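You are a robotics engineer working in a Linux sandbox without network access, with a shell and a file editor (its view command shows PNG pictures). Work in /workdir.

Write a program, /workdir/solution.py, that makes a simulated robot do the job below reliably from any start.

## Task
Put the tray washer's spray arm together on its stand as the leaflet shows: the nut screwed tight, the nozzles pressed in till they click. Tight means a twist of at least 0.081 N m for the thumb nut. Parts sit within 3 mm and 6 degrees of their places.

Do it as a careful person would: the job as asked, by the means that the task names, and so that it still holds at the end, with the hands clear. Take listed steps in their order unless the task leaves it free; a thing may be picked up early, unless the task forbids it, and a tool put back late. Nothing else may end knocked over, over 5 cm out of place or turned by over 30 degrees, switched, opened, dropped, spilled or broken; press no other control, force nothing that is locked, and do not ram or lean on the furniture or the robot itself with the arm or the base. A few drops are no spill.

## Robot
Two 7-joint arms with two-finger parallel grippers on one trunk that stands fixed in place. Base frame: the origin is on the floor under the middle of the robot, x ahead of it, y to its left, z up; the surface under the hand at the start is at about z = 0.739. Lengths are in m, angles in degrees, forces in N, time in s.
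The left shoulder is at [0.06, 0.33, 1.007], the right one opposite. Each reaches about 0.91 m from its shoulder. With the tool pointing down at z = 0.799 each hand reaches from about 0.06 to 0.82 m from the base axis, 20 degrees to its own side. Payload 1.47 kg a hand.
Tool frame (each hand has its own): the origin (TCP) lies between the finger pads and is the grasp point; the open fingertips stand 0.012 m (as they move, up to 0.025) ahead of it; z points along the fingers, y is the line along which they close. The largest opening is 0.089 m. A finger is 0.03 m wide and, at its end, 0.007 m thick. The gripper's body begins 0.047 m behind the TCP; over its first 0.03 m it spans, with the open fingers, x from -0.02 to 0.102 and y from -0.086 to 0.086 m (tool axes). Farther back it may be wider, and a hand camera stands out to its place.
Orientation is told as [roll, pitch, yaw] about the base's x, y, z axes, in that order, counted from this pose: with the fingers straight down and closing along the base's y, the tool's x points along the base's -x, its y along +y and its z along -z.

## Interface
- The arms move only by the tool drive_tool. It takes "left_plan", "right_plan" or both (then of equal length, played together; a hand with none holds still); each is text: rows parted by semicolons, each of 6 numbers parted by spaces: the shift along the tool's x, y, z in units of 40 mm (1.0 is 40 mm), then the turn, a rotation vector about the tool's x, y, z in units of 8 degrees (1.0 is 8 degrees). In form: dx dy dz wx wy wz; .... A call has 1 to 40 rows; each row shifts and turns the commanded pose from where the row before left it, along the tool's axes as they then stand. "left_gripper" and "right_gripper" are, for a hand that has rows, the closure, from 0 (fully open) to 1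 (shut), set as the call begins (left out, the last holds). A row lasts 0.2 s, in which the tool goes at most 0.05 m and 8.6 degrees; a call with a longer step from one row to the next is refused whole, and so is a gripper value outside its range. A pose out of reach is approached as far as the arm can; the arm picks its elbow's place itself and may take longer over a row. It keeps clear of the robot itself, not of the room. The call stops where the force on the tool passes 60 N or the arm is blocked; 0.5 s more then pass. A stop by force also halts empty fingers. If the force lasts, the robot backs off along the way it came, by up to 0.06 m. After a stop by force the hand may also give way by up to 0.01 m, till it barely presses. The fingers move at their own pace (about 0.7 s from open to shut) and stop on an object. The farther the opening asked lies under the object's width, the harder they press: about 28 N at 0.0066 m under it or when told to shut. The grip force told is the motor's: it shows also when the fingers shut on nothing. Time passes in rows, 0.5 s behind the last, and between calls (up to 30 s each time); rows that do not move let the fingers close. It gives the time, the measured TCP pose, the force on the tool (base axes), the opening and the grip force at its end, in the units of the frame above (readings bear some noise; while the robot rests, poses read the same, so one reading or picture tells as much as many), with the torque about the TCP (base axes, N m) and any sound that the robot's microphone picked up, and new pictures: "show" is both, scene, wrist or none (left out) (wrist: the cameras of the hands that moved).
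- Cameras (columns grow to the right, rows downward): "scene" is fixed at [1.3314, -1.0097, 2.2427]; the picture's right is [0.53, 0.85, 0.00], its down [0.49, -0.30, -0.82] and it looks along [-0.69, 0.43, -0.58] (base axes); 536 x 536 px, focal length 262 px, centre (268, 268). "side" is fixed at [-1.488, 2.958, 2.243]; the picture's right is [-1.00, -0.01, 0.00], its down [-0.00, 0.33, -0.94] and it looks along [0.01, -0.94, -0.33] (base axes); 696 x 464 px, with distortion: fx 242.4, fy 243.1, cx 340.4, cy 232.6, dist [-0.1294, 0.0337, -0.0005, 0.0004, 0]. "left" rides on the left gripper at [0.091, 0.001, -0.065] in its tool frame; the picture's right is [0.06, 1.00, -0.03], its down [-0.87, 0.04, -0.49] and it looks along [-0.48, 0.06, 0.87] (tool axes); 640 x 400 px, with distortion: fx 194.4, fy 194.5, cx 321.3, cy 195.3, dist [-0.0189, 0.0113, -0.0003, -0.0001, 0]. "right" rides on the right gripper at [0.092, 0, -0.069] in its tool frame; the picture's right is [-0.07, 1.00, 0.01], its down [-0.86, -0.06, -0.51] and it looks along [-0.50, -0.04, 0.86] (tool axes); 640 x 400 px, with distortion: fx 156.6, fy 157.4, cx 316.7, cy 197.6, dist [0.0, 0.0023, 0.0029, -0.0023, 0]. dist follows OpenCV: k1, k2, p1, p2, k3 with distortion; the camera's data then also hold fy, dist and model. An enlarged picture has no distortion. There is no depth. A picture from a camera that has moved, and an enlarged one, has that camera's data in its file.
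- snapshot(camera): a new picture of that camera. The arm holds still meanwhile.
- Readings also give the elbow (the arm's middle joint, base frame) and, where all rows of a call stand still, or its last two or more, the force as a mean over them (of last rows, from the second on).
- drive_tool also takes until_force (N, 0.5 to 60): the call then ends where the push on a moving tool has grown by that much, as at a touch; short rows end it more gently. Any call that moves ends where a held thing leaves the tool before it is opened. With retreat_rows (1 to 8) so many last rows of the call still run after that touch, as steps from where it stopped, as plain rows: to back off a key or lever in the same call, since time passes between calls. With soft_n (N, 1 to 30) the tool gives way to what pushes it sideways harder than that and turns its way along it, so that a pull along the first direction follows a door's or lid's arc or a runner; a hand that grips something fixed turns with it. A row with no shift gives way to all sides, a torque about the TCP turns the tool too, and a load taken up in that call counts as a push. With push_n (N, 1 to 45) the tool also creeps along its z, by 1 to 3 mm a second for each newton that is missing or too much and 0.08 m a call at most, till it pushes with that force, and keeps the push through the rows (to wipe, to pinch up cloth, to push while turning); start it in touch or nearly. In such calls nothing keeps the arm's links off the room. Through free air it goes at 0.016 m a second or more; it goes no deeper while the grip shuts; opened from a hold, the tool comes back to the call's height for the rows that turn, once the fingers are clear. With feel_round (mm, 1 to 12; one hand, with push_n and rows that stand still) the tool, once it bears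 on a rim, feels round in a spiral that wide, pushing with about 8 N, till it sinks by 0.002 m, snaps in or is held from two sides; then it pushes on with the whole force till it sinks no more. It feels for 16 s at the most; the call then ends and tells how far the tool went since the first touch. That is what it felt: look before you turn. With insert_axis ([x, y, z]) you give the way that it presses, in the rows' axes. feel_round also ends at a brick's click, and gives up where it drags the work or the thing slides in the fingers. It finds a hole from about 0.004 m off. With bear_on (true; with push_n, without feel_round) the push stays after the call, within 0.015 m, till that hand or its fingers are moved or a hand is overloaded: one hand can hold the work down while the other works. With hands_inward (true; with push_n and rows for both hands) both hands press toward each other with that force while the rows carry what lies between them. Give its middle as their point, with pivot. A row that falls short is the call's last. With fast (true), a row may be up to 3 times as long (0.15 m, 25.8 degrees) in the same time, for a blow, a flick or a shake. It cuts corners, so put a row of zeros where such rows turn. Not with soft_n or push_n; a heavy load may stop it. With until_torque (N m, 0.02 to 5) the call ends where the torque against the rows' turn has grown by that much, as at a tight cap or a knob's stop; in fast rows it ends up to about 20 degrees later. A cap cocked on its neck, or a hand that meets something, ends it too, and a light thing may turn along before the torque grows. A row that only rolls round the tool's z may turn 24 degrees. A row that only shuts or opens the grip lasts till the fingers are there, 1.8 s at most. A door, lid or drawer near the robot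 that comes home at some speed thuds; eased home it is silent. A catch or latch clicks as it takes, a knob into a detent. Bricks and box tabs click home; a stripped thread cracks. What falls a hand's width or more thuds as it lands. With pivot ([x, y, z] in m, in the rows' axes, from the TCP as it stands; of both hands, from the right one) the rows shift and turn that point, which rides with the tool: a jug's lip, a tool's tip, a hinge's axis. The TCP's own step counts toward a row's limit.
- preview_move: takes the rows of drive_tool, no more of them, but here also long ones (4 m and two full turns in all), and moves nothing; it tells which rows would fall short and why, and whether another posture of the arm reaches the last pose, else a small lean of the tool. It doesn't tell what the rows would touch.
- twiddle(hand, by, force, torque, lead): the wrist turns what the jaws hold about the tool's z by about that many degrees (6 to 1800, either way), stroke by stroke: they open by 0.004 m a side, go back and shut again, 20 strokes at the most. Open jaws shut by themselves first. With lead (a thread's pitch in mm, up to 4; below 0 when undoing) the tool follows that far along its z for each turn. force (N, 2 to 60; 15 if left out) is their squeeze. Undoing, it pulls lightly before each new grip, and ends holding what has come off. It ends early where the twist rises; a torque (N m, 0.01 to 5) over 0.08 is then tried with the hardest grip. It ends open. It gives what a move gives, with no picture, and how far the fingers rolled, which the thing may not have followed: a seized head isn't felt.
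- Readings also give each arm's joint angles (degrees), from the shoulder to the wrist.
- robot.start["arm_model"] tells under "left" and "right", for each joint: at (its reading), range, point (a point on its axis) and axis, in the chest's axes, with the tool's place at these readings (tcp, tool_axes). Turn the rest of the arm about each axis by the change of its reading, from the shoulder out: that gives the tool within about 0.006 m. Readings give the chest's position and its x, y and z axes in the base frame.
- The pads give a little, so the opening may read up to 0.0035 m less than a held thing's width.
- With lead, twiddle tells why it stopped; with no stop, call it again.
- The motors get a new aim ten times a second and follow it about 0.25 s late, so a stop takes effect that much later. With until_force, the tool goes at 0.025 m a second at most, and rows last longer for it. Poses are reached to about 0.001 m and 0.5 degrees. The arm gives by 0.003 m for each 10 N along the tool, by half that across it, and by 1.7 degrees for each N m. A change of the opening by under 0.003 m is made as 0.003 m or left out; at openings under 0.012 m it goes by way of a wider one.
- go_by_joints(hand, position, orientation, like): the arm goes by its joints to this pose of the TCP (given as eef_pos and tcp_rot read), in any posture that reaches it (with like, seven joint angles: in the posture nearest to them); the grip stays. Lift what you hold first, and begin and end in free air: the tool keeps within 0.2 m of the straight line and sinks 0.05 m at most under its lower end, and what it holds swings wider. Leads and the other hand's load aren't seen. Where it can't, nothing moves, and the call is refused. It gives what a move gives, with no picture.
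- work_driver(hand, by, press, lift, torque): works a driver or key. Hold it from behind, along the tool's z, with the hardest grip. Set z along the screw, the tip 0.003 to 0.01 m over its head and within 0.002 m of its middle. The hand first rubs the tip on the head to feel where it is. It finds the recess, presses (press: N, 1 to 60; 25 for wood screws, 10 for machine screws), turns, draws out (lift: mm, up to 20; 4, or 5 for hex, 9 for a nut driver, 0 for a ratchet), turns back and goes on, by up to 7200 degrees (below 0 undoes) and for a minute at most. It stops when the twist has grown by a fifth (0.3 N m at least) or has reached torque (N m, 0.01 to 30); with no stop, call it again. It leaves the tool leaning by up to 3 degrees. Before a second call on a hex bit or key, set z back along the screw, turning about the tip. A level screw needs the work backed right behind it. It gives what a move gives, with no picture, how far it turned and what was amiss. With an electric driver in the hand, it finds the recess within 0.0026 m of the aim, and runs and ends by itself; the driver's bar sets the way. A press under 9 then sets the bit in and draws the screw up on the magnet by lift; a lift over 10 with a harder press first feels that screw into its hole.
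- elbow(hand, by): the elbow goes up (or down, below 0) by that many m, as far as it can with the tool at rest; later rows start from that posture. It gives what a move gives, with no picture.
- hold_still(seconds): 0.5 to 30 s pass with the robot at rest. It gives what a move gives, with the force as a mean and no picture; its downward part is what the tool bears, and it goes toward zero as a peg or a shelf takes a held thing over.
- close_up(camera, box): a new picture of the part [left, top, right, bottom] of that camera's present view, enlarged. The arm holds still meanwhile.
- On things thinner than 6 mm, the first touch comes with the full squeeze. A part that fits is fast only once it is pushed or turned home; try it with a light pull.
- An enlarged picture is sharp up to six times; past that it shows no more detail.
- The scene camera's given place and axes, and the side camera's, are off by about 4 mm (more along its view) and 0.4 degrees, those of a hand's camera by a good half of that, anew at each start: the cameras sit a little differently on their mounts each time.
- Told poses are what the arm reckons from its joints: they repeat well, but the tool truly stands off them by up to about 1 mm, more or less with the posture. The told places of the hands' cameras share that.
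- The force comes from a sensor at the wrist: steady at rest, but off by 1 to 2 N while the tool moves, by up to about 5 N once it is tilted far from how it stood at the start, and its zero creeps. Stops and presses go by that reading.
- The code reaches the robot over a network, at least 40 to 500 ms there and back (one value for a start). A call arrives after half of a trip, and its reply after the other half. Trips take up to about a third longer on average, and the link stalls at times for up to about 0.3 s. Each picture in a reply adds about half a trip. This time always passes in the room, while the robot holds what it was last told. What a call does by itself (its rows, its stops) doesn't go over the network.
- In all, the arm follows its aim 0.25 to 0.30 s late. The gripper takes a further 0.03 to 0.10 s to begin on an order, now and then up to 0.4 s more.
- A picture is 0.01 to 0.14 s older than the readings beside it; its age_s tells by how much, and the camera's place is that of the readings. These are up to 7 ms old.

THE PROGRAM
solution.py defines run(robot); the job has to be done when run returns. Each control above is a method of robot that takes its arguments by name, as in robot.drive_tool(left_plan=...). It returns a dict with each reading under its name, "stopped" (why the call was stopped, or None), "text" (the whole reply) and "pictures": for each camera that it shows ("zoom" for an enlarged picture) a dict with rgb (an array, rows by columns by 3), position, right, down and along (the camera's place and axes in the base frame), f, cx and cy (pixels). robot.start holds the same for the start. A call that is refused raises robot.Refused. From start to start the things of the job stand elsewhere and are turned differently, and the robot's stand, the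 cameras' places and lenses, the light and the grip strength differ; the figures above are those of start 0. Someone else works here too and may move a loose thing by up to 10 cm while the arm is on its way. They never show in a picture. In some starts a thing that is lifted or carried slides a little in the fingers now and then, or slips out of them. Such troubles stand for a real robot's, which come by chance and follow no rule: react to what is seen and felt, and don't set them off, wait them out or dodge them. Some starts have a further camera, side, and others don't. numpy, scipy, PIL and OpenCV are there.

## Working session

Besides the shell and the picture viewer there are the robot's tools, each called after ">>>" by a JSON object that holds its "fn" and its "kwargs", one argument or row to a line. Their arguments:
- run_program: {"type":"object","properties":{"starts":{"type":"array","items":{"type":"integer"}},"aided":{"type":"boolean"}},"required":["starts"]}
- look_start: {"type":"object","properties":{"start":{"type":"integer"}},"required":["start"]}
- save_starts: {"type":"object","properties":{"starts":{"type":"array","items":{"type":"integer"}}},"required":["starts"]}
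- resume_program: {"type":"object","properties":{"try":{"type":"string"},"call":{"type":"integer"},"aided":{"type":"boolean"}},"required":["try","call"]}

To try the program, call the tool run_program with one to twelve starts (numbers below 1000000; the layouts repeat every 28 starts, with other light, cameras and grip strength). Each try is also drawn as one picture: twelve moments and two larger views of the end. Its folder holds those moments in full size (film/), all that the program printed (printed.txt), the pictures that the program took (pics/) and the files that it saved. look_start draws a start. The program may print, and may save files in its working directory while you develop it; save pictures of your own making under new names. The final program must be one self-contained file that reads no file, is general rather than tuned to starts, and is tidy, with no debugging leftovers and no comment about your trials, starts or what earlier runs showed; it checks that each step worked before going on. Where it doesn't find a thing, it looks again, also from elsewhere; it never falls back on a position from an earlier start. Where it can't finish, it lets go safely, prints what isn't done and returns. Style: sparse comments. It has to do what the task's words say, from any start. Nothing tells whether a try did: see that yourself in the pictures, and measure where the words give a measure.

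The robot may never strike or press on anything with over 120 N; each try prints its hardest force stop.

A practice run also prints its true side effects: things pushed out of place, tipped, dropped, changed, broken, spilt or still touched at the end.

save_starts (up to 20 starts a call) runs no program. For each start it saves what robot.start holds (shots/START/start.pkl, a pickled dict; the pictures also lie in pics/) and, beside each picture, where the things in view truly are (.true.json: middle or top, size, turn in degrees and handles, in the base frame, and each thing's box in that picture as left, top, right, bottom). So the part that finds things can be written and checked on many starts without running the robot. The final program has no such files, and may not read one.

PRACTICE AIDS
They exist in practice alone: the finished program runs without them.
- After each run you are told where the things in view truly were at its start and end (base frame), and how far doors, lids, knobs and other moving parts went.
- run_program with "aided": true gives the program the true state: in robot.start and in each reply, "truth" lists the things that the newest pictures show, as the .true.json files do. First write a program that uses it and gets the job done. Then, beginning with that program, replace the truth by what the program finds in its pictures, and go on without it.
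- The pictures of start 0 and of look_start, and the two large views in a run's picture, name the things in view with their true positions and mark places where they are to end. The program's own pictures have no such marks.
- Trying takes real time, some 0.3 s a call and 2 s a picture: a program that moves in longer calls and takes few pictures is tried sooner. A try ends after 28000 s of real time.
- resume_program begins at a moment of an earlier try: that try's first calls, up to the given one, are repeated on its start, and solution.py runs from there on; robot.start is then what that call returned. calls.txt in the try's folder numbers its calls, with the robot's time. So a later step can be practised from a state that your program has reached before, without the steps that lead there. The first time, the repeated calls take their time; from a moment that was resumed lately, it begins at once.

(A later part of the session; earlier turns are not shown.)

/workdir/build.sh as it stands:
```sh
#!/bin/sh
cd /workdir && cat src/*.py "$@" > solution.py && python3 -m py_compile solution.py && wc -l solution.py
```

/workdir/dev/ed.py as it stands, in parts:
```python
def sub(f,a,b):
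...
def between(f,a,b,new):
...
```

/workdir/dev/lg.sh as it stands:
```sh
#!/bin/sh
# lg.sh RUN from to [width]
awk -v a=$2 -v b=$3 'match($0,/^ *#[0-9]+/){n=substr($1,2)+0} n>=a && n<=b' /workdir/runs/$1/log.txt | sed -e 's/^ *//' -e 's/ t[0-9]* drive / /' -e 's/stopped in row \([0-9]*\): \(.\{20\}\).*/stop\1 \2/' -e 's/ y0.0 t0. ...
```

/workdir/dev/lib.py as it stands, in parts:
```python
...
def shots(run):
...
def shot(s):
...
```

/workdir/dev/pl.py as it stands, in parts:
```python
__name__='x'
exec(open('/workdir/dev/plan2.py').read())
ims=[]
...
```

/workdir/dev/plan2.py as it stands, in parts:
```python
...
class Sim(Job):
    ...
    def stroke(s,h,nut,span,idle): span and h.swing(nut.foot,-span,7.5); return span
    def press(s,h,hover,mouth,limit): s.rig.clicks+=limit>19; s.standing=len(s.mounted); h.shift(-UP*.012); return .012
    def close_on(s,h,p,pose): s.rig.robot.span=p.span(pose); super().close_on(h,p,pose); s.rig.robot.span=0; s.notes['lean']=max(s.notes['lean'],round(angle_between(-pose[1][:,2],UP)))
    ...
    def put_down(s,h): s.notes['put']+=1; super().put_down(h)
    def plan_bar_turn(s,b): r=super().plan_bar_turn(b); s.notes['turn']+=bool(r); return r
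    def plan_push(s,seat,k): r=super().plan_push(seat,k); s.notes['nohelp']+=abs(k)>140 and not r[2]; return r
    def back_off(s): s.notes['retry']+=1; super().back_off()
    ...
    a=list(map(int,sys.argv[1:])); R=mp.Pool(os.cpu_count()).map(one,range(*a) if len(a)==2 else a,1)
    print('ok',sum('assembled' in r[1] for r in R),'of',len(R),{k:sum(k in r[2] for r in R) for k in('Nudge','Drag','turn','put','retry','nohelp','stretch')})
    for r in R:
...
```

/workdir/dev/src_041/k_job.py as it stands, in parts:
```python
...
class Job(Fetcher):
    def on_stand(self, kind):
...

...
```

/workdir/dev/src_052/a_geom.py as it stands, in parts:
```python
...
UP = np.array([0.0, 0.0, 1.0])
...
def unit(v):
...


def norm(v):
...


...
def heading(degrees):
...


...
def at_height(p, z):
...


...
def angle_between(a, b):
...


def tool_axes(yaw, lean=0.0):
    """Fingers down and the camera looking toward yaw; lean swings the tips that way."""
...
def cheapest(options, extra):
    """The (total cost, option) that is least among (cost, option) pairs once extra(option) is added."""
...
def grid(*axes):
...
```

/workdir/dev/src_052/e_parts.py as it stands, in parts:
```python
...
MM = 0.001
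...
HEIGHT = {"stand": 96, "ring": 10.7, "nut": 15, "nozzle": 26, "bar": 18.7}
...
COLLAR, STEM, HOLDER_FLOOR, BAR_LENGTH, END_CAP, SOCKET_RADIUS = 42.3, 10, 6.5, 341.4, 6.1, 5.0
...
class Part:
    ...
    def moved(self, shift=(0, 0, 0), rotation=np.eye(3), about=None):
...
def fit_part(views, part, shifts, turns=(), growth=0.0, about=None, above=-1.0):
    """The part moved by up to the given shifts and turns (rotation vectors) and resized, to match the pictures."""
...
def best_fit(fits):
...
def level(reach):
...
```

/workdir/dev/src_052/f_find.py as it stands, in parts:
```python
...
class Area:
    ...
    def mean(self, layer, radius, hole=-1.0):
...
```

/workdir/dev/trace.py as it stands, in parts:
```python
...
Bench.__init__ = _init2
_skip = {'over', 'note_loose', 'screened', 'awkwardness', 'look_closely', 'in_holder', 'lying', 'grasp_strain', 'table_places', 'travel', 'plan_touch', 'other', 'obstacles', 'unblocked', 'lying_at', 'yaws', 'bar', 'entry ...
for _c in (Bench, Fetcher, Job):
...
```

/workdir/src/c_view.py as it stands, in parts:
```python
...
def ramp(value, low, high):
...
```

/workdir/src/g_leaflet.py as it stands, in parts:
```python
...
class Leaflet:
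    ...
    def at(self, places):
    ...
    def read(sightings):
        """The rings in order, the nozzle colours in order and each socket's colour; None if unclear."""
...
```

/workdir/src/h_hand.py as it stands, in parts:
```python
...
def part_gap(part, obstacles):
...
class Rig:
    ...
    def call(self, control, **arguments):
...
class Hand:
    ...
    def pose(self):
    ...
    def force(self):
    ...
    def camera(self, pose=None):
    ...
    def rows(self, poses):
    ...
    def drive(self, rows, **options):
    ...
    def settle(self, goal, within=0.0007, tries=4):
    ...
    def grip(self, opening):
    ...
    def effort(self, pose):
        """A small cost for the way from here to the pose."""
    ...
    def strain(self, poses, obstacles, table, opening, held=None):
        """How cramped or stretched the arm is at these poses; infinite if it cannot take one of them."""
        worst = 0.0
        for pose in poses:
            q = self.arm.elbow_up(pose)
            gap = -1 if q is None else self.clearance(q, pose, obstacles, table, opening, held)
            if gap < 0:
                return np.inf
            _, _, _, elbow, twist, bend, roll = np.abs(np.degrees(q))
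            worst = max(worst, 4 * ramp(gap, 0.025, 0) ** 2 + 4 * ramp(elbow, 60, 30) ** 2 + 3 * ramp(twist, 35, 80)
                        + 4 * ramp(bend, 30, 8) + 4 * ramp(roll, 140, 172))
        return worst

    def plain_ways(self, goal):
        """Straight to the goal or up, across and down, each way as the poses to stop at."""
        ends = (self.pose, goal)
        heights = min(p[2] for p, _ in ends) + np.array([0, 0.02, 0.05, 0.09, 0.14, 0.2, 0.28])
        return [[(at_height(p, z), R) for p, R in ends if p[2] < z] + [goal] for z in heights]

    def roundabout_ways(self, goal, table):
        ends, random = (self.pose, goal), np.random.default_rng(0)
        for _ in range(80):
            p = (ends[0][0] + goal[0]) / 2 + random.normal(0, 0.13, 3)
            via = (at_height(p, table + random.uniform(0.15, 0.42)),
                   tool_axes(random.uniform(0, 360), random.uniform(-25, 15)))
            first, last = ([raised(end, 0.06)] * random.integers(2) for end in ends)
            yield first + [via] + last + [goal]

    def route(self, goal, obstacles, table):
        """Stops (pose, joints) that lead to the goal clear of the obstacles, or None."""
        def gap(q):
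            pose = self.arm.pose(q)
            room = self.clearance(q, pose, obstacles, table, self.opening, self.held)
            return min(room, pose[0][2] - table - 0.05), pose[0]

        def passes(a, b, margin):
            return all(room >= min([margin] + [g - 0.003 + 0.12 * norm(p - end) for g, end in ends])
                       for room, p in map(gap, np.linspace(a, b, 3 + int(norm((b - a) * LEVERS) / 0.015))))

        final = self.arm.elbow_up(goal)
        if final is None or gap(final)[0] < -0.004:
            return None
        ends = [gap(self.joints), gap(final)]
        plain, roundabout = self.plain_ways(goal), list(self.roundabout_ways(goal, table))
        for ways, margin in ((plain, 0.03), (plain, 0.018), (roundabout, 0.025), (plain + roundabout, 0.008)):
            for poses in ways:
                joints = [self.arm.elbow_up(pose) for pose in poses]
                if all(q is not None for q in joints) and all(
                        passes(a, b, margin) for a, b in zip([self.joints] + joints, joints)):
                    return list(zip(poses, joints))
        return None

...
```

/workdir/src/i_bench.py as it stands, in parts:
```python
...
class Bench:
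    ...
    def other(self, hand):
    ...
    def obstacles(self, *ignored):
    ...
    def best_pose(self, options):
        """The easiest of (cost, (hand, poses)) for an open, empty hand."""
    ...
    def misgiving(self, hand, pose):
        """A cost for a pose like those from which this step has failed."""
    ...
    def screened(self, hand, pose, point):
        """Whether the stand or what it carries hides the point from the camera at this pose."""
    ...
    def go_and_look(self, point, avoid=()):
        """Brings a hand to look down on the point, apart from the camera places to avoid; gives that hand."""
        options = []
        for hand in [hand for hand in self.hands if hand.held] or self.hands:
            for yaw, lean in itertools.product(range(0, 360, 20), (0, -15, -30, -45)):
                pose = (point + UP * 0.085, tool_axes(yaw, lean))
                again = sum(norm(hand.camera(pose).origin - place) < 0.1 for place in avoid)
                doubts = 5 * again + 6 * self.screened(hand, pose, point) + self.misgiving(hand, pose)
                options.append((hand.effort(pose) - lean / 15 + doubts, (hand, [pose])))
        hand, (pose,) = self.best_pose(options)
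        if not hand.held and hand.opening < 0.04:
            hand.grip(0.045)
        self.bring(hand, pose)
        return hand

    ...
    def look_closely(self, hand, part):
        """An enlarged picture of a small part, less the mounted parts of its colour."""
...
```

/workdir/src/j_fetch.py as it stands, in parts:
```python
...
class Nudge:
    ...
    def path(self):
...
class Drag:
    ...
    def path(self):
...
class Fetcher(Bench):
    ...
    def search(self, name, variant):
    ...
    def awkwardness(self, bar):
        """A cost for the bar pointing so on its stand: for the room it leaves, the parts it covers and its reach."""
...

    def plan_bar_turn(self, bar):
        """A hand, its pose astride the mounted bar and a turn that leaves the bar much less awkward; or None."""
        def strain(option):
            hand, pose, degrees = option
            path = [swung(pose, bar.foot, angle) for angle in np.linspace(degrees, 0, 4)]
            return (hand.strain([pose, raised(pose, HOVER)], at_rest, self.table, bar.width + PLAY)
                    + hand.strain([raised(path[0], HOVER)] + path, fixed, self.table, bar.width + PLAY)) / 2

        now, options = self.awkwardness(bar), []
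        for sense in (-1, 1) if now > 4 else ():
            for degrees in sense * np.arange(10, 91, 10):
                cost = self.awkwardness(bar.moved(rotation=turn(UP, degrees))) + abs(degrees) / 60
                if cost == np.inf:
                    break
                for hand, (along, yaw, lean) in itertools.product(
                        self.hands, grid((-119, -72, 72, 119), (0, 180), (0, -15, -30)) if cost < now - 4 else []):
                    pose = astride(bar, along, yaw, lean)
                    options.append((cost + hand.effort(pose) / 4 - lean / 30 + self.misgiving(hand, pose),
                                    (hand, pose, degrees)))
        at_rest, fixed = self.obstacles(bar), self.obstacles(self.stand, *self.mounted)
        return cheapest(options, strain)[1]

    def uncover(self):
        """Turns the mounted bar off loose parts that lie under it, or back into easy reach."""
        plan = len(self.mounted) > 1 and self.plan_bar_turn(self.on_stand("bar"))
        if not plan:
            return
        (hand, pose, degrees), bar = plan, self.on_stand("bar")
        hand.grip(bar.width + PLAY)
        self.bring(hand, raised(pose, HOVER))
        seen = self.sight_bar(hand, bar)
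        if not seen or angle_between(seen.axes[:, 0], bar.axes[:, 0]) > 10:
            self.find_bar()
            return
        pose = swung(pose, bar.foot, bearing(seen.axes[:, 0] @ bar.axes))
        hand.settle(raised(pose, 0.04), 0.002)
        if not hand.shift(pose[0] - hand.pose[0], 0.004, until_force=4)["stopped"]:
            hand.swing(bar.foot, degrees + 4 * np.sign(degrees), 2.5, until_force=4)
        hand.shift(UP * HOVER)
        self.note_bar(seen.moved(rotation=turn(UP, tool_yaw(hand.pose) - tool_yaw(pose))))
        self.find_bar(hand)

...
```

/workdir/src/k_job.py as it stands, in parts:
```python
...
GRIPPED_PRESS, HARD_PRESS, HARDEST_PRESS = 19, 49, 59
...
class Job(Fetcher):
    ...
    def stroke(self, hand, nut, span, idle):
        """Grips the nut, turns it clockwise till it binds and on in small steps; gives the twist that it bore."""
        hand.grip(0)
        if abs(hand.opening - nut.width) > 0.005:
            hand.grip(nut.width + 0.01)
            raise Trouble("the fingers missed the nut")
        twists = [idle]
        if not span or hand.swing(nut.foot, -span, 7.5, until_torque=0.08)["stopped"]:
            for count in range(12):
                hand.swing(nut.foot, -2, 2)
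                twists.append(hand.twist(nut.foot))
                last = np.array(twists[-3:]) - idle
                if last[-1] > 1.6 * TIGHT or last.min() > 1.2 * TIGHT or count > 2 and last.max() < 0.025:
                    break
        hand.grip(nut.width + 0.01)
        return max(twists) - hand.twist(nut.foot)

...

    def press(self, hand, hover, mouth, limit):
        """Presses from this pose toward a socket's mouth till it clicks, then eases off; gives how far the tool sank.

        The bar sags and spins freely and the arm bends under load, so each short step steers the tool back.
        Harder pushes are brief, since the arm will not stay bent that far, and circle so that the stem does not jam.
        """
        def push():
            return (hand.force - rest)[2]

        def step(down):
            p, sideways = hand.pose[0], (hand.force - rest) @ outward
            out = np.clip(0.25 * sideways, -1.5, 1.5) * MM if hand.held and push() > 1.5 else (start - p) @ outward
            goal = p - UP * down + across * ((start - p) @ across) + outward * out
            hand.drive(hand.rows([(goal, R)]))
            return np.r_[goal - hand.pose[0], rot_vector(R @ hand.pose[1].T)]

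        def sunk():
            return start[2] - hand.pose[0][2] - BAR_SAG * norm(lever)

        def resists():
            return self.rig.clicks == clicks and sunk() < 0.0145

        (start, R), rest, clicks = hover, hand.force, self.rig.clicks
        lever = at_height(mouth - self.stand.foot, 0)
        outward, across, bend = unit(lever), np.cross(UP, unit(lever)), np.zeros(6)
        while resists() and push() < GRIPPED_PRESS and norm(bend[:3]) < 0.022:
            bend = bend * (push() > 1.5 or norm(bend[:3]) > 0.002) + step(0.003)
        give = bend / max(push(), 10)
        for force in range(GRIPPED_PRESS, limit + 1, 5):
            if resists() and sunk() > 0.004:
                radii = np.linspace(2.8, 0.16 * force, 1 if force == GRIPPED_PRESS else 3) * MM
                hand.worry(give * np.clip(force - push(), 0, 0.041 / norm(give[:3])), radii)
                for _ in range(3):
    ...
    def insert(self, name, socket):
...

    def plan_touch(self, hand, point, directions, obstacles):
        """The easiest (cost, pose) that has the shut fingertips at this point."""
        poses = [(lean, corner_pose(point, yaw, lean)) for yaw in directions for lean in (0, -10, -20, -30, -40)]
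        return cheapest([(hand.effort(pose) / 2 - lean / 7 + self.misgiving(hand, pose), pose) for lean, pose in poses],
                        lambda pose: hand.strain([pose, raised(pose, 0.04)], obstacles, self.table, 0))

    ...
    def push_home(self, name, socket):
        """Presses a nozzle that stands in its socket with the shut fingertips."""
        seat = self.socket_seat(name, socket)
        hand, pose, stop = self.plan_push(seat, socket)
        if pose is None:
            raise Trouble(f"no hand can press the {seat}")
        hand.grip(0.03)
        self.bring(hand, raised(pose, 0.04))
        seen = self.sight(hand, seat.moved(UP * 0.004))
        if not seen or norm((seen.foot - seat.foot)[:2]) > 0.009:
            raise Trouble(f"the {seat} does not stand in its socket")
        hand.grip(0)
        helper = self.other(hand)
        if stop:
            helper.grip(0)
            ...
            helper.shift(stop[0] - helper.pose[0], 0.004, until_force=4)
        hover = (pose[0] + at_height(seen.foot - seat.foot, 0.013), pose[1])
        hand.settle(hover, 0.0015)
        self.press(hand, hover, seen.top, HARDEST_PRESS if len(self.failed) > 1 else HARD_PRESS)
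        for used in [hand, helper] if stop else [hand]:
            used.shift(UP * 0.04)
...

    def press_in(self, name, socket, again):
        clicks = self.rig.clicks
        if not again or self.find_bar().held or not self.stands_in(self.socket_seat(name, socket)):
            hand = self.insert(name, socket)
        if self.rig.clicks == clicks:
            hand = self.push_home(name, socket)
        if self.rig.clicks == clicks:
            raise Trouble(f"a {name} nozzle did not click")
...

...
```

>>> {"fn": "resume_program", "kwargs": {
  "try": "053_start100",
  "call": 515
}}

```text
start 100: the program ran to its end; ended at 719 s after 8 calls; force stops 0; side effects: the hand isn't clear of wj arm; picture: runs/058_start100/film.png
truly, at the start (base frame, m): spindle stand middle [0.739, 0.03, 0.786], turned -93.0 degrees; yellow bearing ring middle [0.753, 0.309, 0.742], turned -105.0 degrees; black bearing ring middle [0.699, -0.26, 0.742], turned -118.0 degrees; spray arm middle [0.537, 0.162, 0.746], turned -111.0 degrees; red nozzle middle [0.597, -0.266, 0.757], turned -162.0 degrees; blue nozzle middle [0.598, -0.152, 0.757], turned 179.0 degrees; blue nozzle middle [0.621, -0.222, 0.757], turned -14.0 degrees; blue nozzle middle [0.645, -0.178, 0.757], turned 152.0 degrees; blue nozzle middle [0.55, -0.24, 0.757], turned 115.0 degrees; red nozzle middle [0.574, -0.196, 0.757], turned -78.0 degrees; thumb nut middle [0.77, 0.238, 0.744], turned -89.0 degrees; nozzle holder middle [0.597, -0.209, 0.745], turned -119.0 degrees
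truly, at the end (base frame, m): spindle stand middle [0.739, 0.03, 0.786], turned -93.0 degrees; yellow bearing ring middle [0.739, 0.031, 0.785], turned -43.0 degrees; black bearing ring middle [0.739, 0.031, 0.815], turned -123.0 degrees; spray arm middle [0.738, 0.031, 0.8], turned -58.0 degrees; red nozzle middle [1.045, 0.386, 0.746], turned -35.0 degrees; blue nozzle middle [0.764, -0.01, 0.813], turned -102.0 degrees; blue nozzle middle [0.687, 0.112, 0.813], turned -58.0 degrees; blue nozzle middle [0.79, -0.051, 0.813], turned 110.0 degrees; blue nozzle middle [0.713, 0.072, 0.813], turned 79.0 degrees; red nozzle middle [0.574, -0.196, 0.757], turned -78.0 degrees; thumb nut middle [0.739, 0.03, 0.829], turned -128.0 degrees; leaflet middle [1.009, 0.018, 0.86], turned -100.0 degrees; nozzle holder middle [0.597, -0.209, 0.745], turned -119.0 degrees; descaling basin middle [0.879, -0.505, 0.778], turned -134.0 degrees
053_start100 515
0.016292413612302638
```

```bash
cd /workdir && ls runs/058_start100 runs/058_start100/film | head -30; tail -12 runs/058_start100/calls.txt; grep -E "^(51[3-6]) " runs/053_start100/calls.txt; sh dev/lg.sh 053_start100 507 526 130 | grep -v "^fit" | cut -c1-100
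```

```text
runs/058_start100:
calls.txt
film
film.png
printed.txt
solution.py

runs/058_start100/film:
00_0s.png
01_24s.png
02_64s.png
03_90s.png
04_134s.png
05_167s.png
06_235s.png
07_297s.png
08_416s.png
09_514s.png
10_667s.png
11_719s.png
512 708.6 s drive_tool
513 709.8 s drive_tool
514 710.7 s drive_tool
515 711.6 s drive_tool
516 712.5 s drive_tool
517 713.4 s drive_tool
518 714.4 s drive_tool
519 715.3 s drive_tool
520 716.2 s drive_tool
521 717.1 s drive_tool
522 718.0 s drive_tool
523 718.9 s drive_tool
513 709.3 s drive_tool
514 710.2 s drive_tool
515 711.1 s drive_tool
516 712.0 s drive_tool
#507 t699 go_by r  p[826.6 -86.5 894.9] r[-0 30 -159] F[0.3 0.4 1.6] w28.7 T0.0 
#508 close_up r
#509 r gripper=1 p[826.7 -86.7 895.2] r[-0 30 -159] F[0.4 0.6 1.2] w0.0 T-0.01 
#510 l gripper=1 p[519.9 550.3 1120.4] r[-0 0 -155] F[-1.5 -0.3 0.1] w0.0 T-0.02 
#511 t704 go_by l  p[667.1 128.3 878.1] r[-0 0 -144] F[-1.5 -0.4 -0.1] w0.0 T-0.01 
#512 l  p[667.6 129.8 864.2] r[0 0 -144] F[-1.4 -0.2 0] w0.0 T-0.01 
#513 l  p[667.3 128.5 863.6] r[0 0 -143] F[-1.2 -0.4 0] w0.0 T-0.01 
#514 l until_force=4 p[667.8 129.9 837.4] r[0 0 -143] F[-1.3 -0.1 0] w0.0 T-0.01 
#515 r  p[822.2 -85.3 867.1] r[0 30 -159] F[1 0.3 1] w0.0 T0.03 
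> press right ([822 -85.5 867.8] y-159 l-30) [0.8216 -0.0857 0.8297] 49
#516 r  p[821.3 -85.3 864.4] r[0 30 -159] F[0.6 0.4 1.8] w0.0 T0.01 
#517 r  p[822.8 -86.3 861.9] r[0 30 -158] F[0.5 0.4 1.6] w0.0 T0.0 
#518 r  p[821.6 -85.1 858.7] r[0 30 -159] F[0.8 0.2 1.3] w0.0 T0.03 
#519 r  p[822.6 -85.8 856.3] r[0 30 -159] F[0.6 0.7 1.8] w0.0 T0.01 
#520 r  p[821.7 -85.5 855.3] r[0 30 -158] F[1 -0.1 3.6] w0.0 T0.0 
#521 r  p[822.4 -85.6 854.3] r[-0 30 -159] F[0.4 0.2 5.6] w0.0 T-0.01 
#522 r  p[822.5 -85.7 853] r[0 30 -159] F[0.7 -0.3 7.5] w0.0 T0.0 
#523 r  p[822.9 -85.5 852.2] r[-0 30 -158] F[-0.1 0.4 8.8] w0.0 T-0.03 
#524 r  p[822.9 -85.9 851.3] r[-0 30 -159] F[0.1 0.2 10.5] w0.0 T-0.02 
#525 r  p[822.5 -85.7 850.7] r[0 30 -159] F[0.7 0.1 12.2] w0.0 T0.0 
#526 r  p[822.6 -85.7 850] r[0 30 -158] F[0.2 -0.1 14.7] w0.0 T0.0 
```

View /workdir/runs/058_start100/film.png

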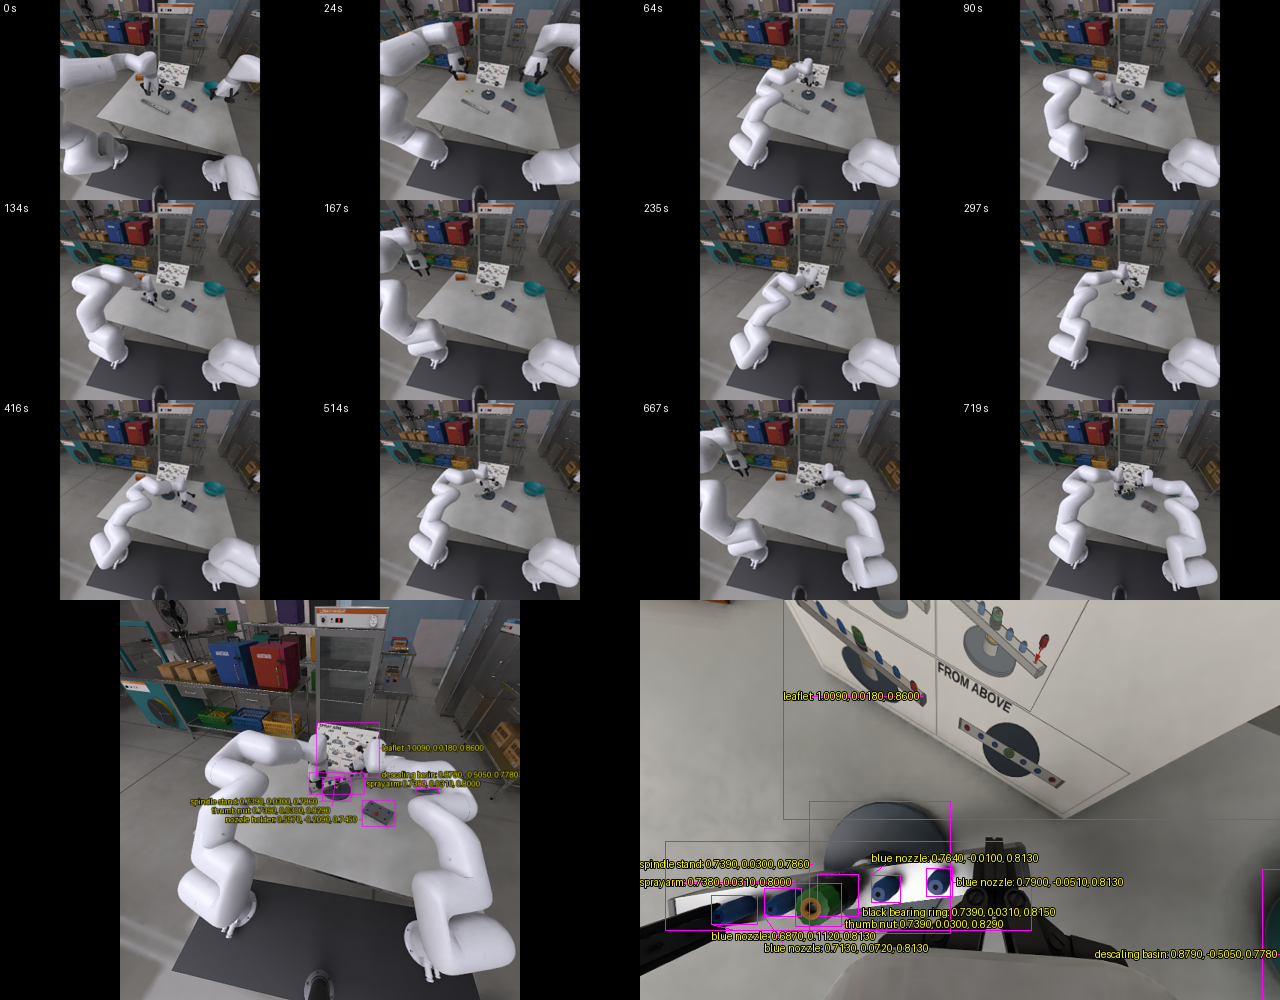

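```bash
cd /workdir && python3 - <<'E'
s=open('dev/x2.py').read().split("    call = J.rig.call")[0]
s+='''    if '100' in run: return
    R = hand.pose[1]; out = unit(at_height(p - J.stand.foot, 0)); ac = np.cross(UP, out)
    def tr(r):
        T = J.rig.call('snapshot', camera=hand.name)['truth']; d = (hand.pose[0] - p) * 1e3; F = hand.force
        print('%.1f %.1f %.1f F%.1f/%.1f/%.0f' % (d @ out, d @ ac, d[2], F @ out, F @ ac, F[2]), r.get('heard') or '', *[t['tilt'] if 'zz' in t['name'] else (t['yaw'], t['tilt']) for t in T if 'arm' in t['name'] or 'red' in t['name'] and norm(hand.pose[0] - t['centre']) < .06])
    tr({})
    while hand.force[2] < 22: r = hand.drive(hand.rows([(at_height(p, hand.pose[0][2] - .003), R)]))
    tr(r)
    for a, b in [(-2, 0)] * 5 + [(2, 0)] * 3 + [(0, 2)] * 3 + [(0, -2)] * 5:
        r = hand.drive(hand.rows([(hand.pose[0] + (out * a + ac * b) * MM, R)])); tr(r)
        if r['stopped'] or J.rig.clicks: break
'''
open('dev/x3.py','w').write(s)
E
./build.sh dev/x3.py
```

```text
2128 solution.py
```

>>> {"fn": "resume_program", "kwargs": {
  "try": "053_start100",
  "call": 515
}}

```text
start 100: the program ran to its end; ended at 712 s after 0 calls; force stops 0; side effects: the hand isn't clear of wj arm; picture: runs/059_start100/film.png
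truly, at the start (base frame, m): spindle stand middle [0.739, 0.03, 0.786], turned -93.0 degrees; yellow bearing ring middle [0.753, 0.309, 0.742], turned -105.0 degrees; black bearing ring middle [0.699, -0.26, 0.742], turned -118.0 degrees; spray arm middle [0.537, 0.162, 0.746], turned -111.0 degrees; red nozzle middle [0.597, -0.266, 0.757], turned -162.0 degrees; blue nozzle middle [0.598, -0.152, 0.757], turned 179.0 degrees; blue nozzle middle [0.621, -0.222, 0.757], turned -14.0 degrees; blue nozzle middle [0.645, -0.178, 0.757], turned 152.0 degrees; blue nozzle middle [0.55, -0.24, 0.757], turned 115.0 degrees; red nozzle middle [0.574, -0.196, 0.757], turned -78.0 degrees; thumb nut middle [0.77, 0.238, 0.744], turned -89.0 degrees; nozzle holder middle [0.597, -0.209, 0.745], turned -119.0 degrees
truly, at the end (base frame, m): spindle stand middle [0.739, 0.03, 0.786], turned -93.0 degrees; yellow bearing ring middle [0.739, 0.031, 0.785], turned -43.0 degrees; black bearing ring middle [0.739, 0.031, 0.815], turned -123.0 degrees; spray arm middle [0.738, 0.031, 0.8], turned -58.0 degrees; blue nozzle middle [0.764, -0.01, 0.813], turned -102.0 degrees; blue nozzle middle [0.687, 0.112, 0.813], turned -58.0 degrees; blue nozzle middle [0.79, -0.051, 0.813], turned 110.0 degrees; blue nozzle middle [0.713, 0.072, 0.813], turned 79.0 degrees; red nozzle middle [0.574, -0.196, 0.757], turned -78.0 degrees; thumb nut middle [0.739, 0.03, 0.829], turned -128.0 degrees; leaflet middle [1.009, 0.018, 0.86], turned -100.0 degrees; nozzle holder middle [0.597, -0.209, 0.745], turned -119.0 degrees; descaling basin middle [0.879, -0.505, 0.778], turned -134.0 degrees
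```

>>> {"fn": "resume_program", "kwargs": {
  "try": "053_start101",
  "call": 642,
  "aided": true
}}

```text
start 101: the program ran to its end; ended at 950 s after 49 calls; force stops 0; side effects: wj arm is still touched; wj nozzle5 is still touched; picture: runs/060_start101/film.png
truly, at the start (base frame, m): spindle stand middle [0.683, 0.024, 0.792], turned 102.0 degrees; yellow bearing ring middle [0.704, -0.18, 0.749], turned 50.0 degrees; black bearing ring middle [0.65, -0.341, 0.749], turned 78.0 degrees; spray arm middle [0.875, -0.198, 0.754], turned 124.0 degrees; red nozzle middle [0.708, 0.271, 0.764], turned 176.0 degrees; blue nozzle middle [0.745, 0.239, 0.764], turned -17.0 degrees; blue nozzle middle [0.637, 0.264, 0.764], turned 64.0 degrees; blue nozzle middle [0.671, 0.303, 0.764], turned -142.0 degrees; blue nozzle middle [0.673, 0.232, 0.764], turned 69.0 degrees; red nozzle middle [0.71, 0.2, 0.764], turned -121.0 degrees; thumb nut middle [0.599, 0.186, 0.752], turned 78.0 degrees; leaflet middle [0.445, -0.016, 0.875], turned 87.0 degrees; descaling basin middle [0.355, 0.478, 0.788], turned 71.0 degrees
truly, at the end (base frame, m): spindle stand middle [0.683, 0.024, 0.792], turned 102.0 degrees; yellow bearing ring middle [0.682, 0.024, 0.792], turned 74.0 degrees; black bearing ring middle [0.683, 0.024, 0.821], turned 106.0 degrees; spray arm middle [0.683, 0.024, 0.807], turned -136.0 degrees; red nozzle middle [0.582, -0.073, 0.83], turned -140.0 degrees; blue nozzle middle [0.65, -0.008, 0.822], turned -107.0 degrees; blue nozzle middle [0.717, 0.057, 0.815], turned -25.0 degrees; blue nozzle middle [0.616, -0.04, 0.826], turned 128.0 degrees; blue nozzle middle [0.751, 0.089, 0.811], turned 115.0 degrees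; red nozzle middle [0.782, 0.122, 0.813], turned -89.0 degrees; thumb nut middle [0.683, 0.024, 0.834], turned 17.0 degrees; leaflet middle [0.445, -0.016, 0.875], turned 87.0 degrees; nozzle holder middle [0.691, 0.251, 0.753], turned 139.0 degrees
-0.5 -0.4 -0.1 F-0.1/-0.3/1  (-134.0, 0) 11
0.4 -0.6 -20.3 F0.1/0.4/24  (-135.0, 5) 10
0.3 0.0 -20.3 F2.7/-1.3/24  (-134.0, 5) 11
0.1 0.6 -20.0 F4.7/-1.5/23  (-134.0, 4) 11
-0.1 0.5 -20.1 F5.9/-0.5/23  (-134.0, 5) 12
-1.2 1.8 -19.8 F7.6/-1.3/22  (-134.0, 4) 15
-2.1 2.4 -20.1 F8.0/-0.7/23  (-134.0, 4) 17
-2.1 2.2 -20.1 F6.7/-0.2/22  (-134.0, 4) 17
-1.8 1.5 -20.2 F3.9/0.9/23  (-135.0, 5) 17
-2.0 0.6 -20.6 F2.1/1.7/24  (-135.0, 5) 17
-2.2 1.3 -20.2 F2.4/-1.0/23  (-135.0, 5) 18
-2.0 2.5 -19.9 F2.5/-2.2/23  (-134.0, 4) 18
-2.4 4.4 -20.1 F2.6/-3.3/22  (-134.0, 4) 18
-2.4 4.0 -20.2 F1.9/-0.8/23  (-134.0, 5) 18
-2.0 2.5 -20.2 F1.5/1.1/24  (-134.0, 5) 18
-1.9 1.0 -20.3 F1.6/2.3/23  (-135.0, 5) 17
-1.7 -0.4 -20.4 F1.5/3.5/24  (-135.0, 5) 17
-1.5 -2.1 -20.4 F1.0/4.4/24  (-136.0, 5) 17
```

```bash
cd /workdir && ./build.sh >/dev/null; cat > dev/ck2.py <<'E'
exec(open('/workdir/dev/lib.py').read())
import os
E=[]; byl={}
for d in sorted(glob.glob('/workdir/runs/05[03]*')+glob.glob('/workdir/runs/046*')):
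    if not os.path.exists(d+'/shots.pkl'): continue
    run=os.path.basename(d); S=shots(run); t=open(d+'/log.txt').read()
    for blk in t.split('> push_home ')[1:]:
        name,sock=blk.split()[:2]; blk=blk.split('= push_home')[0]
        if '= press' not in blk: continue
        n=int(re.search(r'#(\d+) close_up',blk)[1]); lean,m=re.search(r'> press .* l(\S+)\) \[(.*?)\]',blk).groups(); m=np.array(m.split(),float)
        ts=S[n]['truth'].get(name+' nozzle'); B=S[n]['truth'].get('spray arm')
        if not ts or not B: continue
        T=min(ts,key=lambda t:norm(m-t['centre'])); v=shot(S[n]); seen=min(v.fits,key=lambda p:norm(p.top-m)); ok='snap' in blk
        if T['tilt']>30: continue
        p,q=best_fit(fit_part([v],seen,np.eye(3)*.001,level(r),about=seen.at([0,0,18]),above=STEM-.1) for r in(.12,.25))
        out=unit(at_height(m-B[0]['centre'],0)); a=p.axes[:,2]; tilt=angle_between(a,UP); E.append(tilt-T['tilt']); byl.setdefault(abs(int(lean)),[]).append(ok)
        if not ok or T['tilt']>8 or abs(E[-1])>4: print(run[:3],run[9:],n,sock[:4],'l'+lean,'true',T['tilt'],'bar',B[0]['tilt'],'fit %.0f out %.0f ac %.0f q%.2f'%(tilt,np.degrees(a@out),np.degrees(a@np.cross(UP,out)),q),'' if ok else 'X')
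print(len(E),np.mean(E),np.std(E),{k:(sum(v),len(v)) for k,v in byl.items()})
E
python3 dev/ck2.py
```

```text
046 60 423 95.4 l-10 true 3 bar 0 fit 3 out 2 ac -2 q0.64 X
046 60 463 95.4 l-10 true 9 bar 0 fit 9 out 2 ac -9 q0.63 X
046 60 505 95.4 l-10 true 12 bar 0 fit 12 out 9 ac -8 q0.63 
050 60 627 95.4 l-10 true 5 bar 0 fit 5 out 5 ac -2 q0.65 X
050 60 667 95.4 l-10 true 10 bar 0 fit 10 out 3 ac -9 q0.63 X
050 60 707 95.4 l-10 true 9 bar 0 fit 9 out -2 ac -9 q0.65 
050 60 995 143 l-20 true 6 bar 0 fit 6 out 4 ac -4 q0.69 X
050 60 1049 143 l-20 true 10 bar 0 fit 10 out 7 ac -6 q0.68 
050 73 893 143 l-20 true 9 bar 0 fit 9 out -2 ac 9 q0.65 
050 80 588 -143 l0 true 9 bar 0 fit 9 out 8 ac 4 q0.65 
053 100 508 -143 l-30 true 4 bar 0 fit 4 out -4 ac 1 q0.68 X
053 101 588 143 l-20 true 3 bar 0 fit 3 out -2 ac -1 q0.60 X
053 101 636 143 l-20 true 11 bar 0 fit 11 out -7 ac 9 q0.66 X
053 101 686 143 l-20 true 9 bar 0 fit 10 out -2 ac 9 q0.61 
053 102 263 -47. l0 true 10 bar 0 fit 10 out 10 ac 0 q0.55 
053 102 381 -95. l0 true 9 bar 0 fit 9 out 9 ac 0 q0.54 
053 85 228 -47. l-10 true 8 bar 0 fit 8 out 8 ac 2 q0.66 X
053 85 267 -47. l-10 true 8 bar 0 fit 8 out 7 ac 4 q0.69 X
053 85 310 -47. l-10 true 10 bar 0 fit 9 out 4 ac 8 q0.66 
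107 0.008387115875949055 0.3810575728225122 {20: (10, 13), 40: (1, 1), 10: (14, 20), 0: (68, 68), 30: (4, 5)}
```

```bash
cd /workdir; cp dev/src_052/h_hand.py dev/src_052/k_job.py src/ && python3 - <<'E'
exec(open('dev/ed.py').read())
sub('k','def press(self, hand, hover, mouth, limit):','def press(self, hand, hover, mouth, limit, cock=0.0):')
sub('k','''each short step steers the tool back.
''','''each short step steers the tool back.
        Fingertips also draw a nozzle's top, which stands off by cock, back over its stem.
''')
between('k','        def step(down):','            hand.drive(hand.rows([(goal, R)]))','''        def step(down):
            p, goal = hand.pose[0], start
            if push() > 1.5:
                out = (p - start + cock) @ outward + np.clip(0.25 * (hand.force - rest) @ outward, -1.5, 1.5) * MM
                goal = start - cock + outward * (out if hand.held else np.clip(out, 0.0005, 0.003))
            goal = at_height(goal, p[2] - down)
''')
sub('k','outward, across, bend = unit(lever), np.cross(UP, unit(lever)), np.zeros(6)','outward, bend = unit(lever), np.zeros(6)')
sub('k','''        return cheapest([(hand.effort(pose) / 2 - lean / 7 + self.misgiving(hand, pose), pose) for lean, pose in poses],
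''','''        return cheapest([(hand.effort(pose) / 2 + 4 * bool(lean) - lean / 7 + self.misgiving(hand, pose), pose)
                         for lean, pose in poses],
''')
sub('k','''        hand.grip(0)
        helper = self.other(hand)
''','''        seen, _ = fit_part([self.look_closely(hand, seen)], seen, np.eye(3) * 0.001, level(0.2),
                           about=seen.at([0, 0, 18]), above=STEM - 0.1)
        hand.grip(0)
        helper = self.other(hand)
''')
sub('k','''        hover = (pose[0] + at_height(seen.foot - seat.foot, 0.013), pose[1])
        hand.settle(hover, 0.0015)
        self.press(hand, hover, seen.top, HARDEST_PRESS if len(self.failed) > 1 else HARD_PRESS)
''','''        hover, stem = (pose[0] + at_height(seen.top - seat.top, 0.013), pose[1]), seen.at([0, 0, 3])
        hand.settle(hover, 0.0015)
        self.press(hand, hover, stem, HARDEST_PRESS if len(self.failed) > 1 else HARD_PRESS, seen.top - stem)
''')
sub('k','''    def press_in(self, name, socket, again):
''','''    def slant(self, socket, bar):
        """A cost for the bar pointing so that no hand can press straight down on this socket."""
        fixed, point = self.obstacles(self.stand, *self.mounted), bar.at([socket, 0, HEIGHT["bar"] + 20])
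        if part_gap(bar, fixed) <= 0:
            return np.inf
        return 8 * all(self.plan_touch(hand, point, range(0, 360, 30), fixed, [0])[0] > 5 for hand in self.hands)

    def press_in(self, name, socket, again):
''')
sub('k','def plan_touch(self, hand, point, directions, obstacles):','def plan_touch(self, hand, point, directions, obstacles, leans=(0, -10, -20, -30, -40)):')
sub('k','for yaw in directions for lean in (0, -10, -20, -30, -40)]','for yaw in directions for lean in leans]')
sub('k','''            hand = self.insert(name, socket)
''','''            hand = self.insert(name, socket)
        else:
            self.turn_bar(partial(self.slant, socket))
''')
sub('j','''    def plan_bar_turn(self, bar):
        """A hand, its pose astride the mounted bar and a turn that leaves the bar much less awkward; or None."""''','''    def plan_bar_turn(self, bar, cost_of):
        """A hand, its pose astride the mounted bar and a turn that lowers this cost by much; or None."""''')
sub('j','now, options = self.awkwardness(bar), []','now, options = cost_of(bar), []')
sub('j','cost = self.awkwardness(bar.moved(','cost = cost_of(bar.moved(')
sub('j','''        plan = len(self.mounted) > 1 and self.plan_bar_turn(self.on_stand("bar"))
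''','''        if len(self.mounted) > 1:
            self.turn_bar(self.awkwardness)

    def turn_bar(self, cost_of):
        plan = self.plan_bar_turn(self.on_stand("bar"), cost_of)
''')
sub('h','''            worst = max(worst, 4 * ramp(gap, 0.025, 0) ** 2 + 4 * ramp(elbow, 60, 30) ** 2 + 3 * ramp(twist, 35, 80)
                        + 4 * ramp(bend, 30, 8) + 4 * ramp(roll, 140, 172))
''','''            worst = max(worst, 4 * ramp(gap, 0.025, 0) ** 2 + 4 * ramp(elbow, 60, 30) ** 2 + 6 * ramp(elbow, 42, 33)
                        + 3 * ramp(twist, 35, 80) + 4 * ramp(bend, 30, 8) + 4 * ramp(roll, 140, 172))
''')
between('h','    def plain_ways(','    def roundabout_ways','''    def plain_ways(self, goal):
        """Straight to the goal or by way of places over its ends, lowest first; each way as the poses to stop at."""
        ends = (self.pose, goal)
        for z in min(p[2] for p, _ in ends) + np.array([0, 0.02, 0.045, 0.07, 0.1, 0.14, 0.2, 0.28]):
            stops = [(at_height(p, z), R) for p, R in ends if p[2] < z]
            if self.held and len(stops) == 2:
                yield stops[1:] + [goal]
            yield stops + [goal]

''')
sub('h','plain, roundabout = self.plain_ways(goal), list','plain, roundabout = list(self.plain_ways(goal)), list')
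between('i','            for yaw, lean in itertools.product(range(0, 360, 20), (0, -15, -30, -45)):','        hand, (pose,) = self.best_pose(options)\n        if not hand.held','''            for yaw, lean, aside in grid(range(0, 360, 20), (0, -15, -30, -45), (0, -0.07, 0.07)):
                pose = (point + UP * 0.085 + heading(yaw + 90) * aside, tool_axes(yaw, lean))
                again = sum(ramp(norm(hand.camera(pose).origin - place), 0.11, 0.03) for place in avoid)
                doubts = 12 * again + 6 * self.screened(hand, pose, point) + self.misgiving(hand, pose)
                options.append((hand.effort(pose) - lean / 15 + 3 * bool(aside) + doubts, (hand, [pose])))
''')
s=open('dev/plan2.py').read().replace('mouth,limit):','mouth,limit,c=0):').replace('def plan_bar_turn(s,b): r=super().plan_bar_turn(b)','def plan_bar_turn(s,b,c): r=super().plan_bar_turn(b,c)').replace("and not r[2]; return r","and not r[2]; s.notes['slant']+=bool(r[1]) and r[1][1][2,2]>-.999; return r").replace("'stretch')})","'stretch','slant')})")
open('dev/plan2.py','w').write(s)
s=open('dev/trace.py').read().replace("_skip = {'over',","_skip = {'slant', 'uncover', 'turn_bar', 'over',"); open('dev/trace.py','w').write(s)
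E
./build.sh dev/trace.py; time python3 dev/plan2.py 0 60
```

```text
2213 solution.py
ok 0 of 60 {'Nudge': 31, 'Drag': 13, 'turn': 2, 'put': 0, 'retry': 0, 'nohelp': 0, 'stretch': 0, 'slant': 14}
0 Stopped: 'types.SimpleNamespace' object has no attribute 'without' {'lean': 40, 'slant': 1} [0.71 0.08] 0.7 4
1 Stopped: 'types.SimpleNamespace' object has no attribute 'without' {'lean': 12} [0.68 0.05] 0.68 4
2 Stopped: 'types.SimpleNamespace' object has no attribute 'without' {'lean': 20, 'slant': 1} [ 0.72 -0.05] 0.71 4
3 Stopped: 'types.SimpleNamespace' object has no attribute 'without' {'Nudge': 1} [ 0.65 -0.  ] 0.68 4
4 Stopped: 'types.SimpleNamespace' object has no attribute 'without' {'lean': 12, 'Nudge': 1, 'Drag': 1} [ 0.57 -0.07] 0.58 4
5 Stopped: 'types.SimpleNamespace' object has no attribute 'without' {'lean': 10, 'Drag': 1} [ 0.59 -0.03] 0.61 4
6 Stopped: 'types.SimpleNamespace' object has no attribute 'without' {'Nudge': 1} [0.64 0.01] 0.66 4
7 Stopped: 'types.SimpleNamespace' object has no attribute 'without' {'lean': 12, 'Nudge': 1} [ 0.63 -0.02] 0.64 4
8 Stopped: 'types.SimpleNamespace' object has no attribute 'without' {} [ 0.62 -0.05] 0.63 4
9 Stopped: 'types.SimpleNamespace' object has no attribute 'without' {'lean': 10, 'Nudge': 1} [ 0.6  -0.02] 0.62 4
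10 Stopped: 'types.SimpleNamespace' object has no attribute 'without' {'lean': 10, 'Nudge': 1} [ 0.62 -0.11] 0.6 4
11 Stopped: 'types.SimpleNamespace' object has no attribute 'without' {'lean': 20, 'slant': 1} [0.74 0.03] 0.74 4
12 Stopped: 'types.SimpleNamespace' object has no attribute 'without' {'lean': 10, 'Nudge': 2} [0.68 0.02] 0.69 4
13 Stopped: 'types.SimpleNamespace' object has no attribute 'without' {'lean': 10, 'Nudge': 1} [0.57 0.05] 0.59 4
14 Stopped: 'types.SimpleNamespace' object has no attribute 'without' {'lean': 10, 'Nudge': 1, 'Drag': 1} [0.65 0.04] 0.65 4
15 Stopped: 'types.SimpleNamespace' object has no attribute 'without' {'Drag': 1} [0.57 0.1 ] 0.56 4
16 Stopped: 'types.SimpleNamespace' object has no attribute 'without' {'lean': 10, 'Nudge': 1} [ 0.58 -0.08] 0.58 4
17 Stopped: 'types.SimpleNamespace' object has no attribute 'without' {'lean': 10, 'Drag': 1} [ 0.57 -0.09] 0.56 4
18 Stopped: 'types.SimpleNamespace' object has no attribute 'without' {} [ 0.58 -0.  ] 0.61 4
19 Stopped: 'types.SimpleNamespace' object has no attribute 'without' {'lean': 10, 'turn': 1} [ 0.69 -0.01] 0.71 4
20 Stopped: 'types.SimpleNamespace' object has no attribute 'without' {'lean': 10, 'slant': 1} [0.69 0.07] 0.68 4
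21 Stopped: 'types.SimpleNamespace' object has no attribute 'without' {'lean': 10, 'Nudge': 1} [0.63 0.01] 0.65 4
22 Stopped: 'types.SimpleNamespace' object has no attribute 'without' {'lean': 10, 'Nudge': 1, 'Drag': 1} [ 0.63 -0.01] 0.65 4
23 Stopped: 'types.SimpleNamespace' object has no attribute 'without' {'Nudge': 1} [ 0.59 -0.02] 0.62 4
24 Stopped: 'types.SimpleNamespace' object has no attribute 'without' {'lean': 30} [ 0.7  -0.09] 0.68 4
25 Stopped: 'types.SimpleNamespace' object has no attribute 'without' {'lean': 50, 'slant': 1} [0.72 0.04] 0.72 4
26 Stopped: 'types.SimpleNamespace' object has no attribute 'without' {'lean': 12, 'Drag': 1} [ 0.61 -0.15] 0.58 4
27 Stopped: 'types.SimpleNamespace' object has no attribute 'without' {'lean': 10, 'Nudge': 1} [0.63 0.04] 0.64 4
28 Stopped: 'types.SimpleNamespace' object has no attribute 'without' {'lean': 12} [ 0.58 -0.1 ] 0.57 4
29 Stopped: 'types.SimpleNamespace' object has no attribute 'without' {'lean': 10, 'slant': 1} [0.68 0.05] 0.68 4
30 Stopped: 'types.SimpleNamespace' object has no attribute 'without' {'lean': 10} [0.68 0.06] 0.67 4
31 Stopped: 'types.SimpleNamespace' object has no attribute 'without' {'lean': 10, 'Nudge': 1} [0.63 0.06] 0.64 4
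32 Stopped: 'types.SimpleNamespace' object has no attribute 'without' {'lean': 40, 'slant': 1} [0.68 0.05] 0.68 4
33 Stopped: 'types.SimpleNamespace' object has no attribute 'without' {'lean': 10, 'Drag': 1} [ 0.65 -0.  ] 0.68 4
34 Stopped: 'types.SimpleNamespace' object has no attribute 'without' {'lean': 10, 'slant': 1} [0.66 0.05] 0.67 4
35 Stopped: 'types.SimpleNamespace' object has no attribute 'without' {'lean': 20, 'turn': 1, 'slant': 1} [0.7  0.01] 0.71 4
36 Stopped: 'types.SimpleNamespace' object has no attribute 'without' {'lean': 12, 'slant': 1} [0.68 0.01] 0.7 4
37 Stopped: 'types.SimpleNamespace' object has no attribute 'without' {'lean': 10, 'Nudge': 1} [ 0.61 -0.02] 0.63 4
38 Stopped: 'types.SimpleNamespace' object has no attribute 'without' {'lean': 10, 'Nudge': 1} [0.65 0.05] 0.66 4
39 Stopped: 'types.SimpleNamespace' object has no attribute 'without' {'lean': 10, 'Nudge': 1} [0.57 0.01] 0.6 4
40 Stopped: 'types.SimpleNamespace' object has no attribute 'without' {'lean': 10, 'Nudge': 1} [ 0.59 -0.02] 0.61 4
41 Stopped: 'types.SimpleNamespace' object has no attribute 'without' {'lean': 10, 'Nudge': 1, 'Drag': 1} [ 0.67 -0.05] 0.67 4
42 Stopped: 'types.SimpleNamespace' object has no attribute 'without' {'lean': 12, 'Nudge': 1} [ 0.6  -0.11] 0.58 4
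43 Stopped: 'types.SimpleNamespace' object has no attribute 'without' {'lean': 10, 'Drag': 1} [ 0.64 -0.03] 0.65 4
44 Stopped: 'types.SimpleNamespace' object has no attribute 'without' {'lean': 20, 'slant': 1} [ 0.73 -0.04] 0.74 4
45 Stopped: 'types.SimpleNamespace' object has no attribute 'without' {'lean': 12, 'Nudge': 1} [ 0.62 -0.05] 0.63 4
46 Stopped: 'types.SimpleNamespace' object has no attribute 'without' {'Nudge': 1, 'Drag': 2} [ 0.61 -0.01] 0.64 4
47 Stopped: 'types.SimpleNamespace' object has no attribute 'without' {'lean': 10, 'Nudge': 1} [ 0.58 -0.01] 0.61 4
48 Stopped: 'types.SimpleNamespace' object has no attribute 'without' {'lean': 10, 'Nudge': 1} [ 0.64 -0.11] 0.62 4
49 Stopped: 'types.SimpleNamespace' object has no attribute 'without' {'Drag': 1} [ 0.6  -0.09] 0.59 4
50 Stopped: 'types.SimpleNamespace' object has no attribute 'without' {'lean': 10, 'Nudge': 1} [ 0.63 -0.13] 0.6 4
51 Stopped: 'types.SimpleNamespace' object has no attribute 'without' {'lean': 10, 'Nudge': 1} [0.56 0.01] 0.59 4
52 Stopped: 'types.SimpleNamespace' object has no attribute 'without' {'lean': 12, 'Drag': 1} [ 0.62 -0.11] 0.6 4
53 Stopped: 'types.SimpleNamespace' object has no attribute 'without' {'lean': 12, 'slant': 1} [0.67 0.04] 0.67 4
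54 Stopped: 'types.SimpleNamespace' object has no attribute 'without' {'lean': 20, 'slant': 1} [0.73 0.07] 0.72 4
55 Stopped: 'types.SimpleNamespace' object has no attribute 'without' {'lean': 12, 'Nudge': 1} [ 0.66 -0.01] 0.68 4
56 Stopped: 'types.SimpleNamespace' object has no attribute 'without' {'lean': 12, 'Nudge': 1} [0.59 0.  ] 0.62 4
57 Stopped: 'types.SimpleNamespace' object has no attribute 'without' {'lean': 10, 'Nudge': 1} [ 0.62 -0.04] 0.63 4
58 Stopped: 'types.SimpleNamespace' object has no attribute 'without' {'lean': 12, 'slant': 1} [0.7  0.03] 0.71 4
59 Stopped: 'types.SimpleNamespace' object has no attribute 'without' {'lean': 10, 'Nudge': 1} [ 0.57 -0.08] 0.57 4
real	2m52.180s
user	5m26.355s
sys	0m0.121s
```

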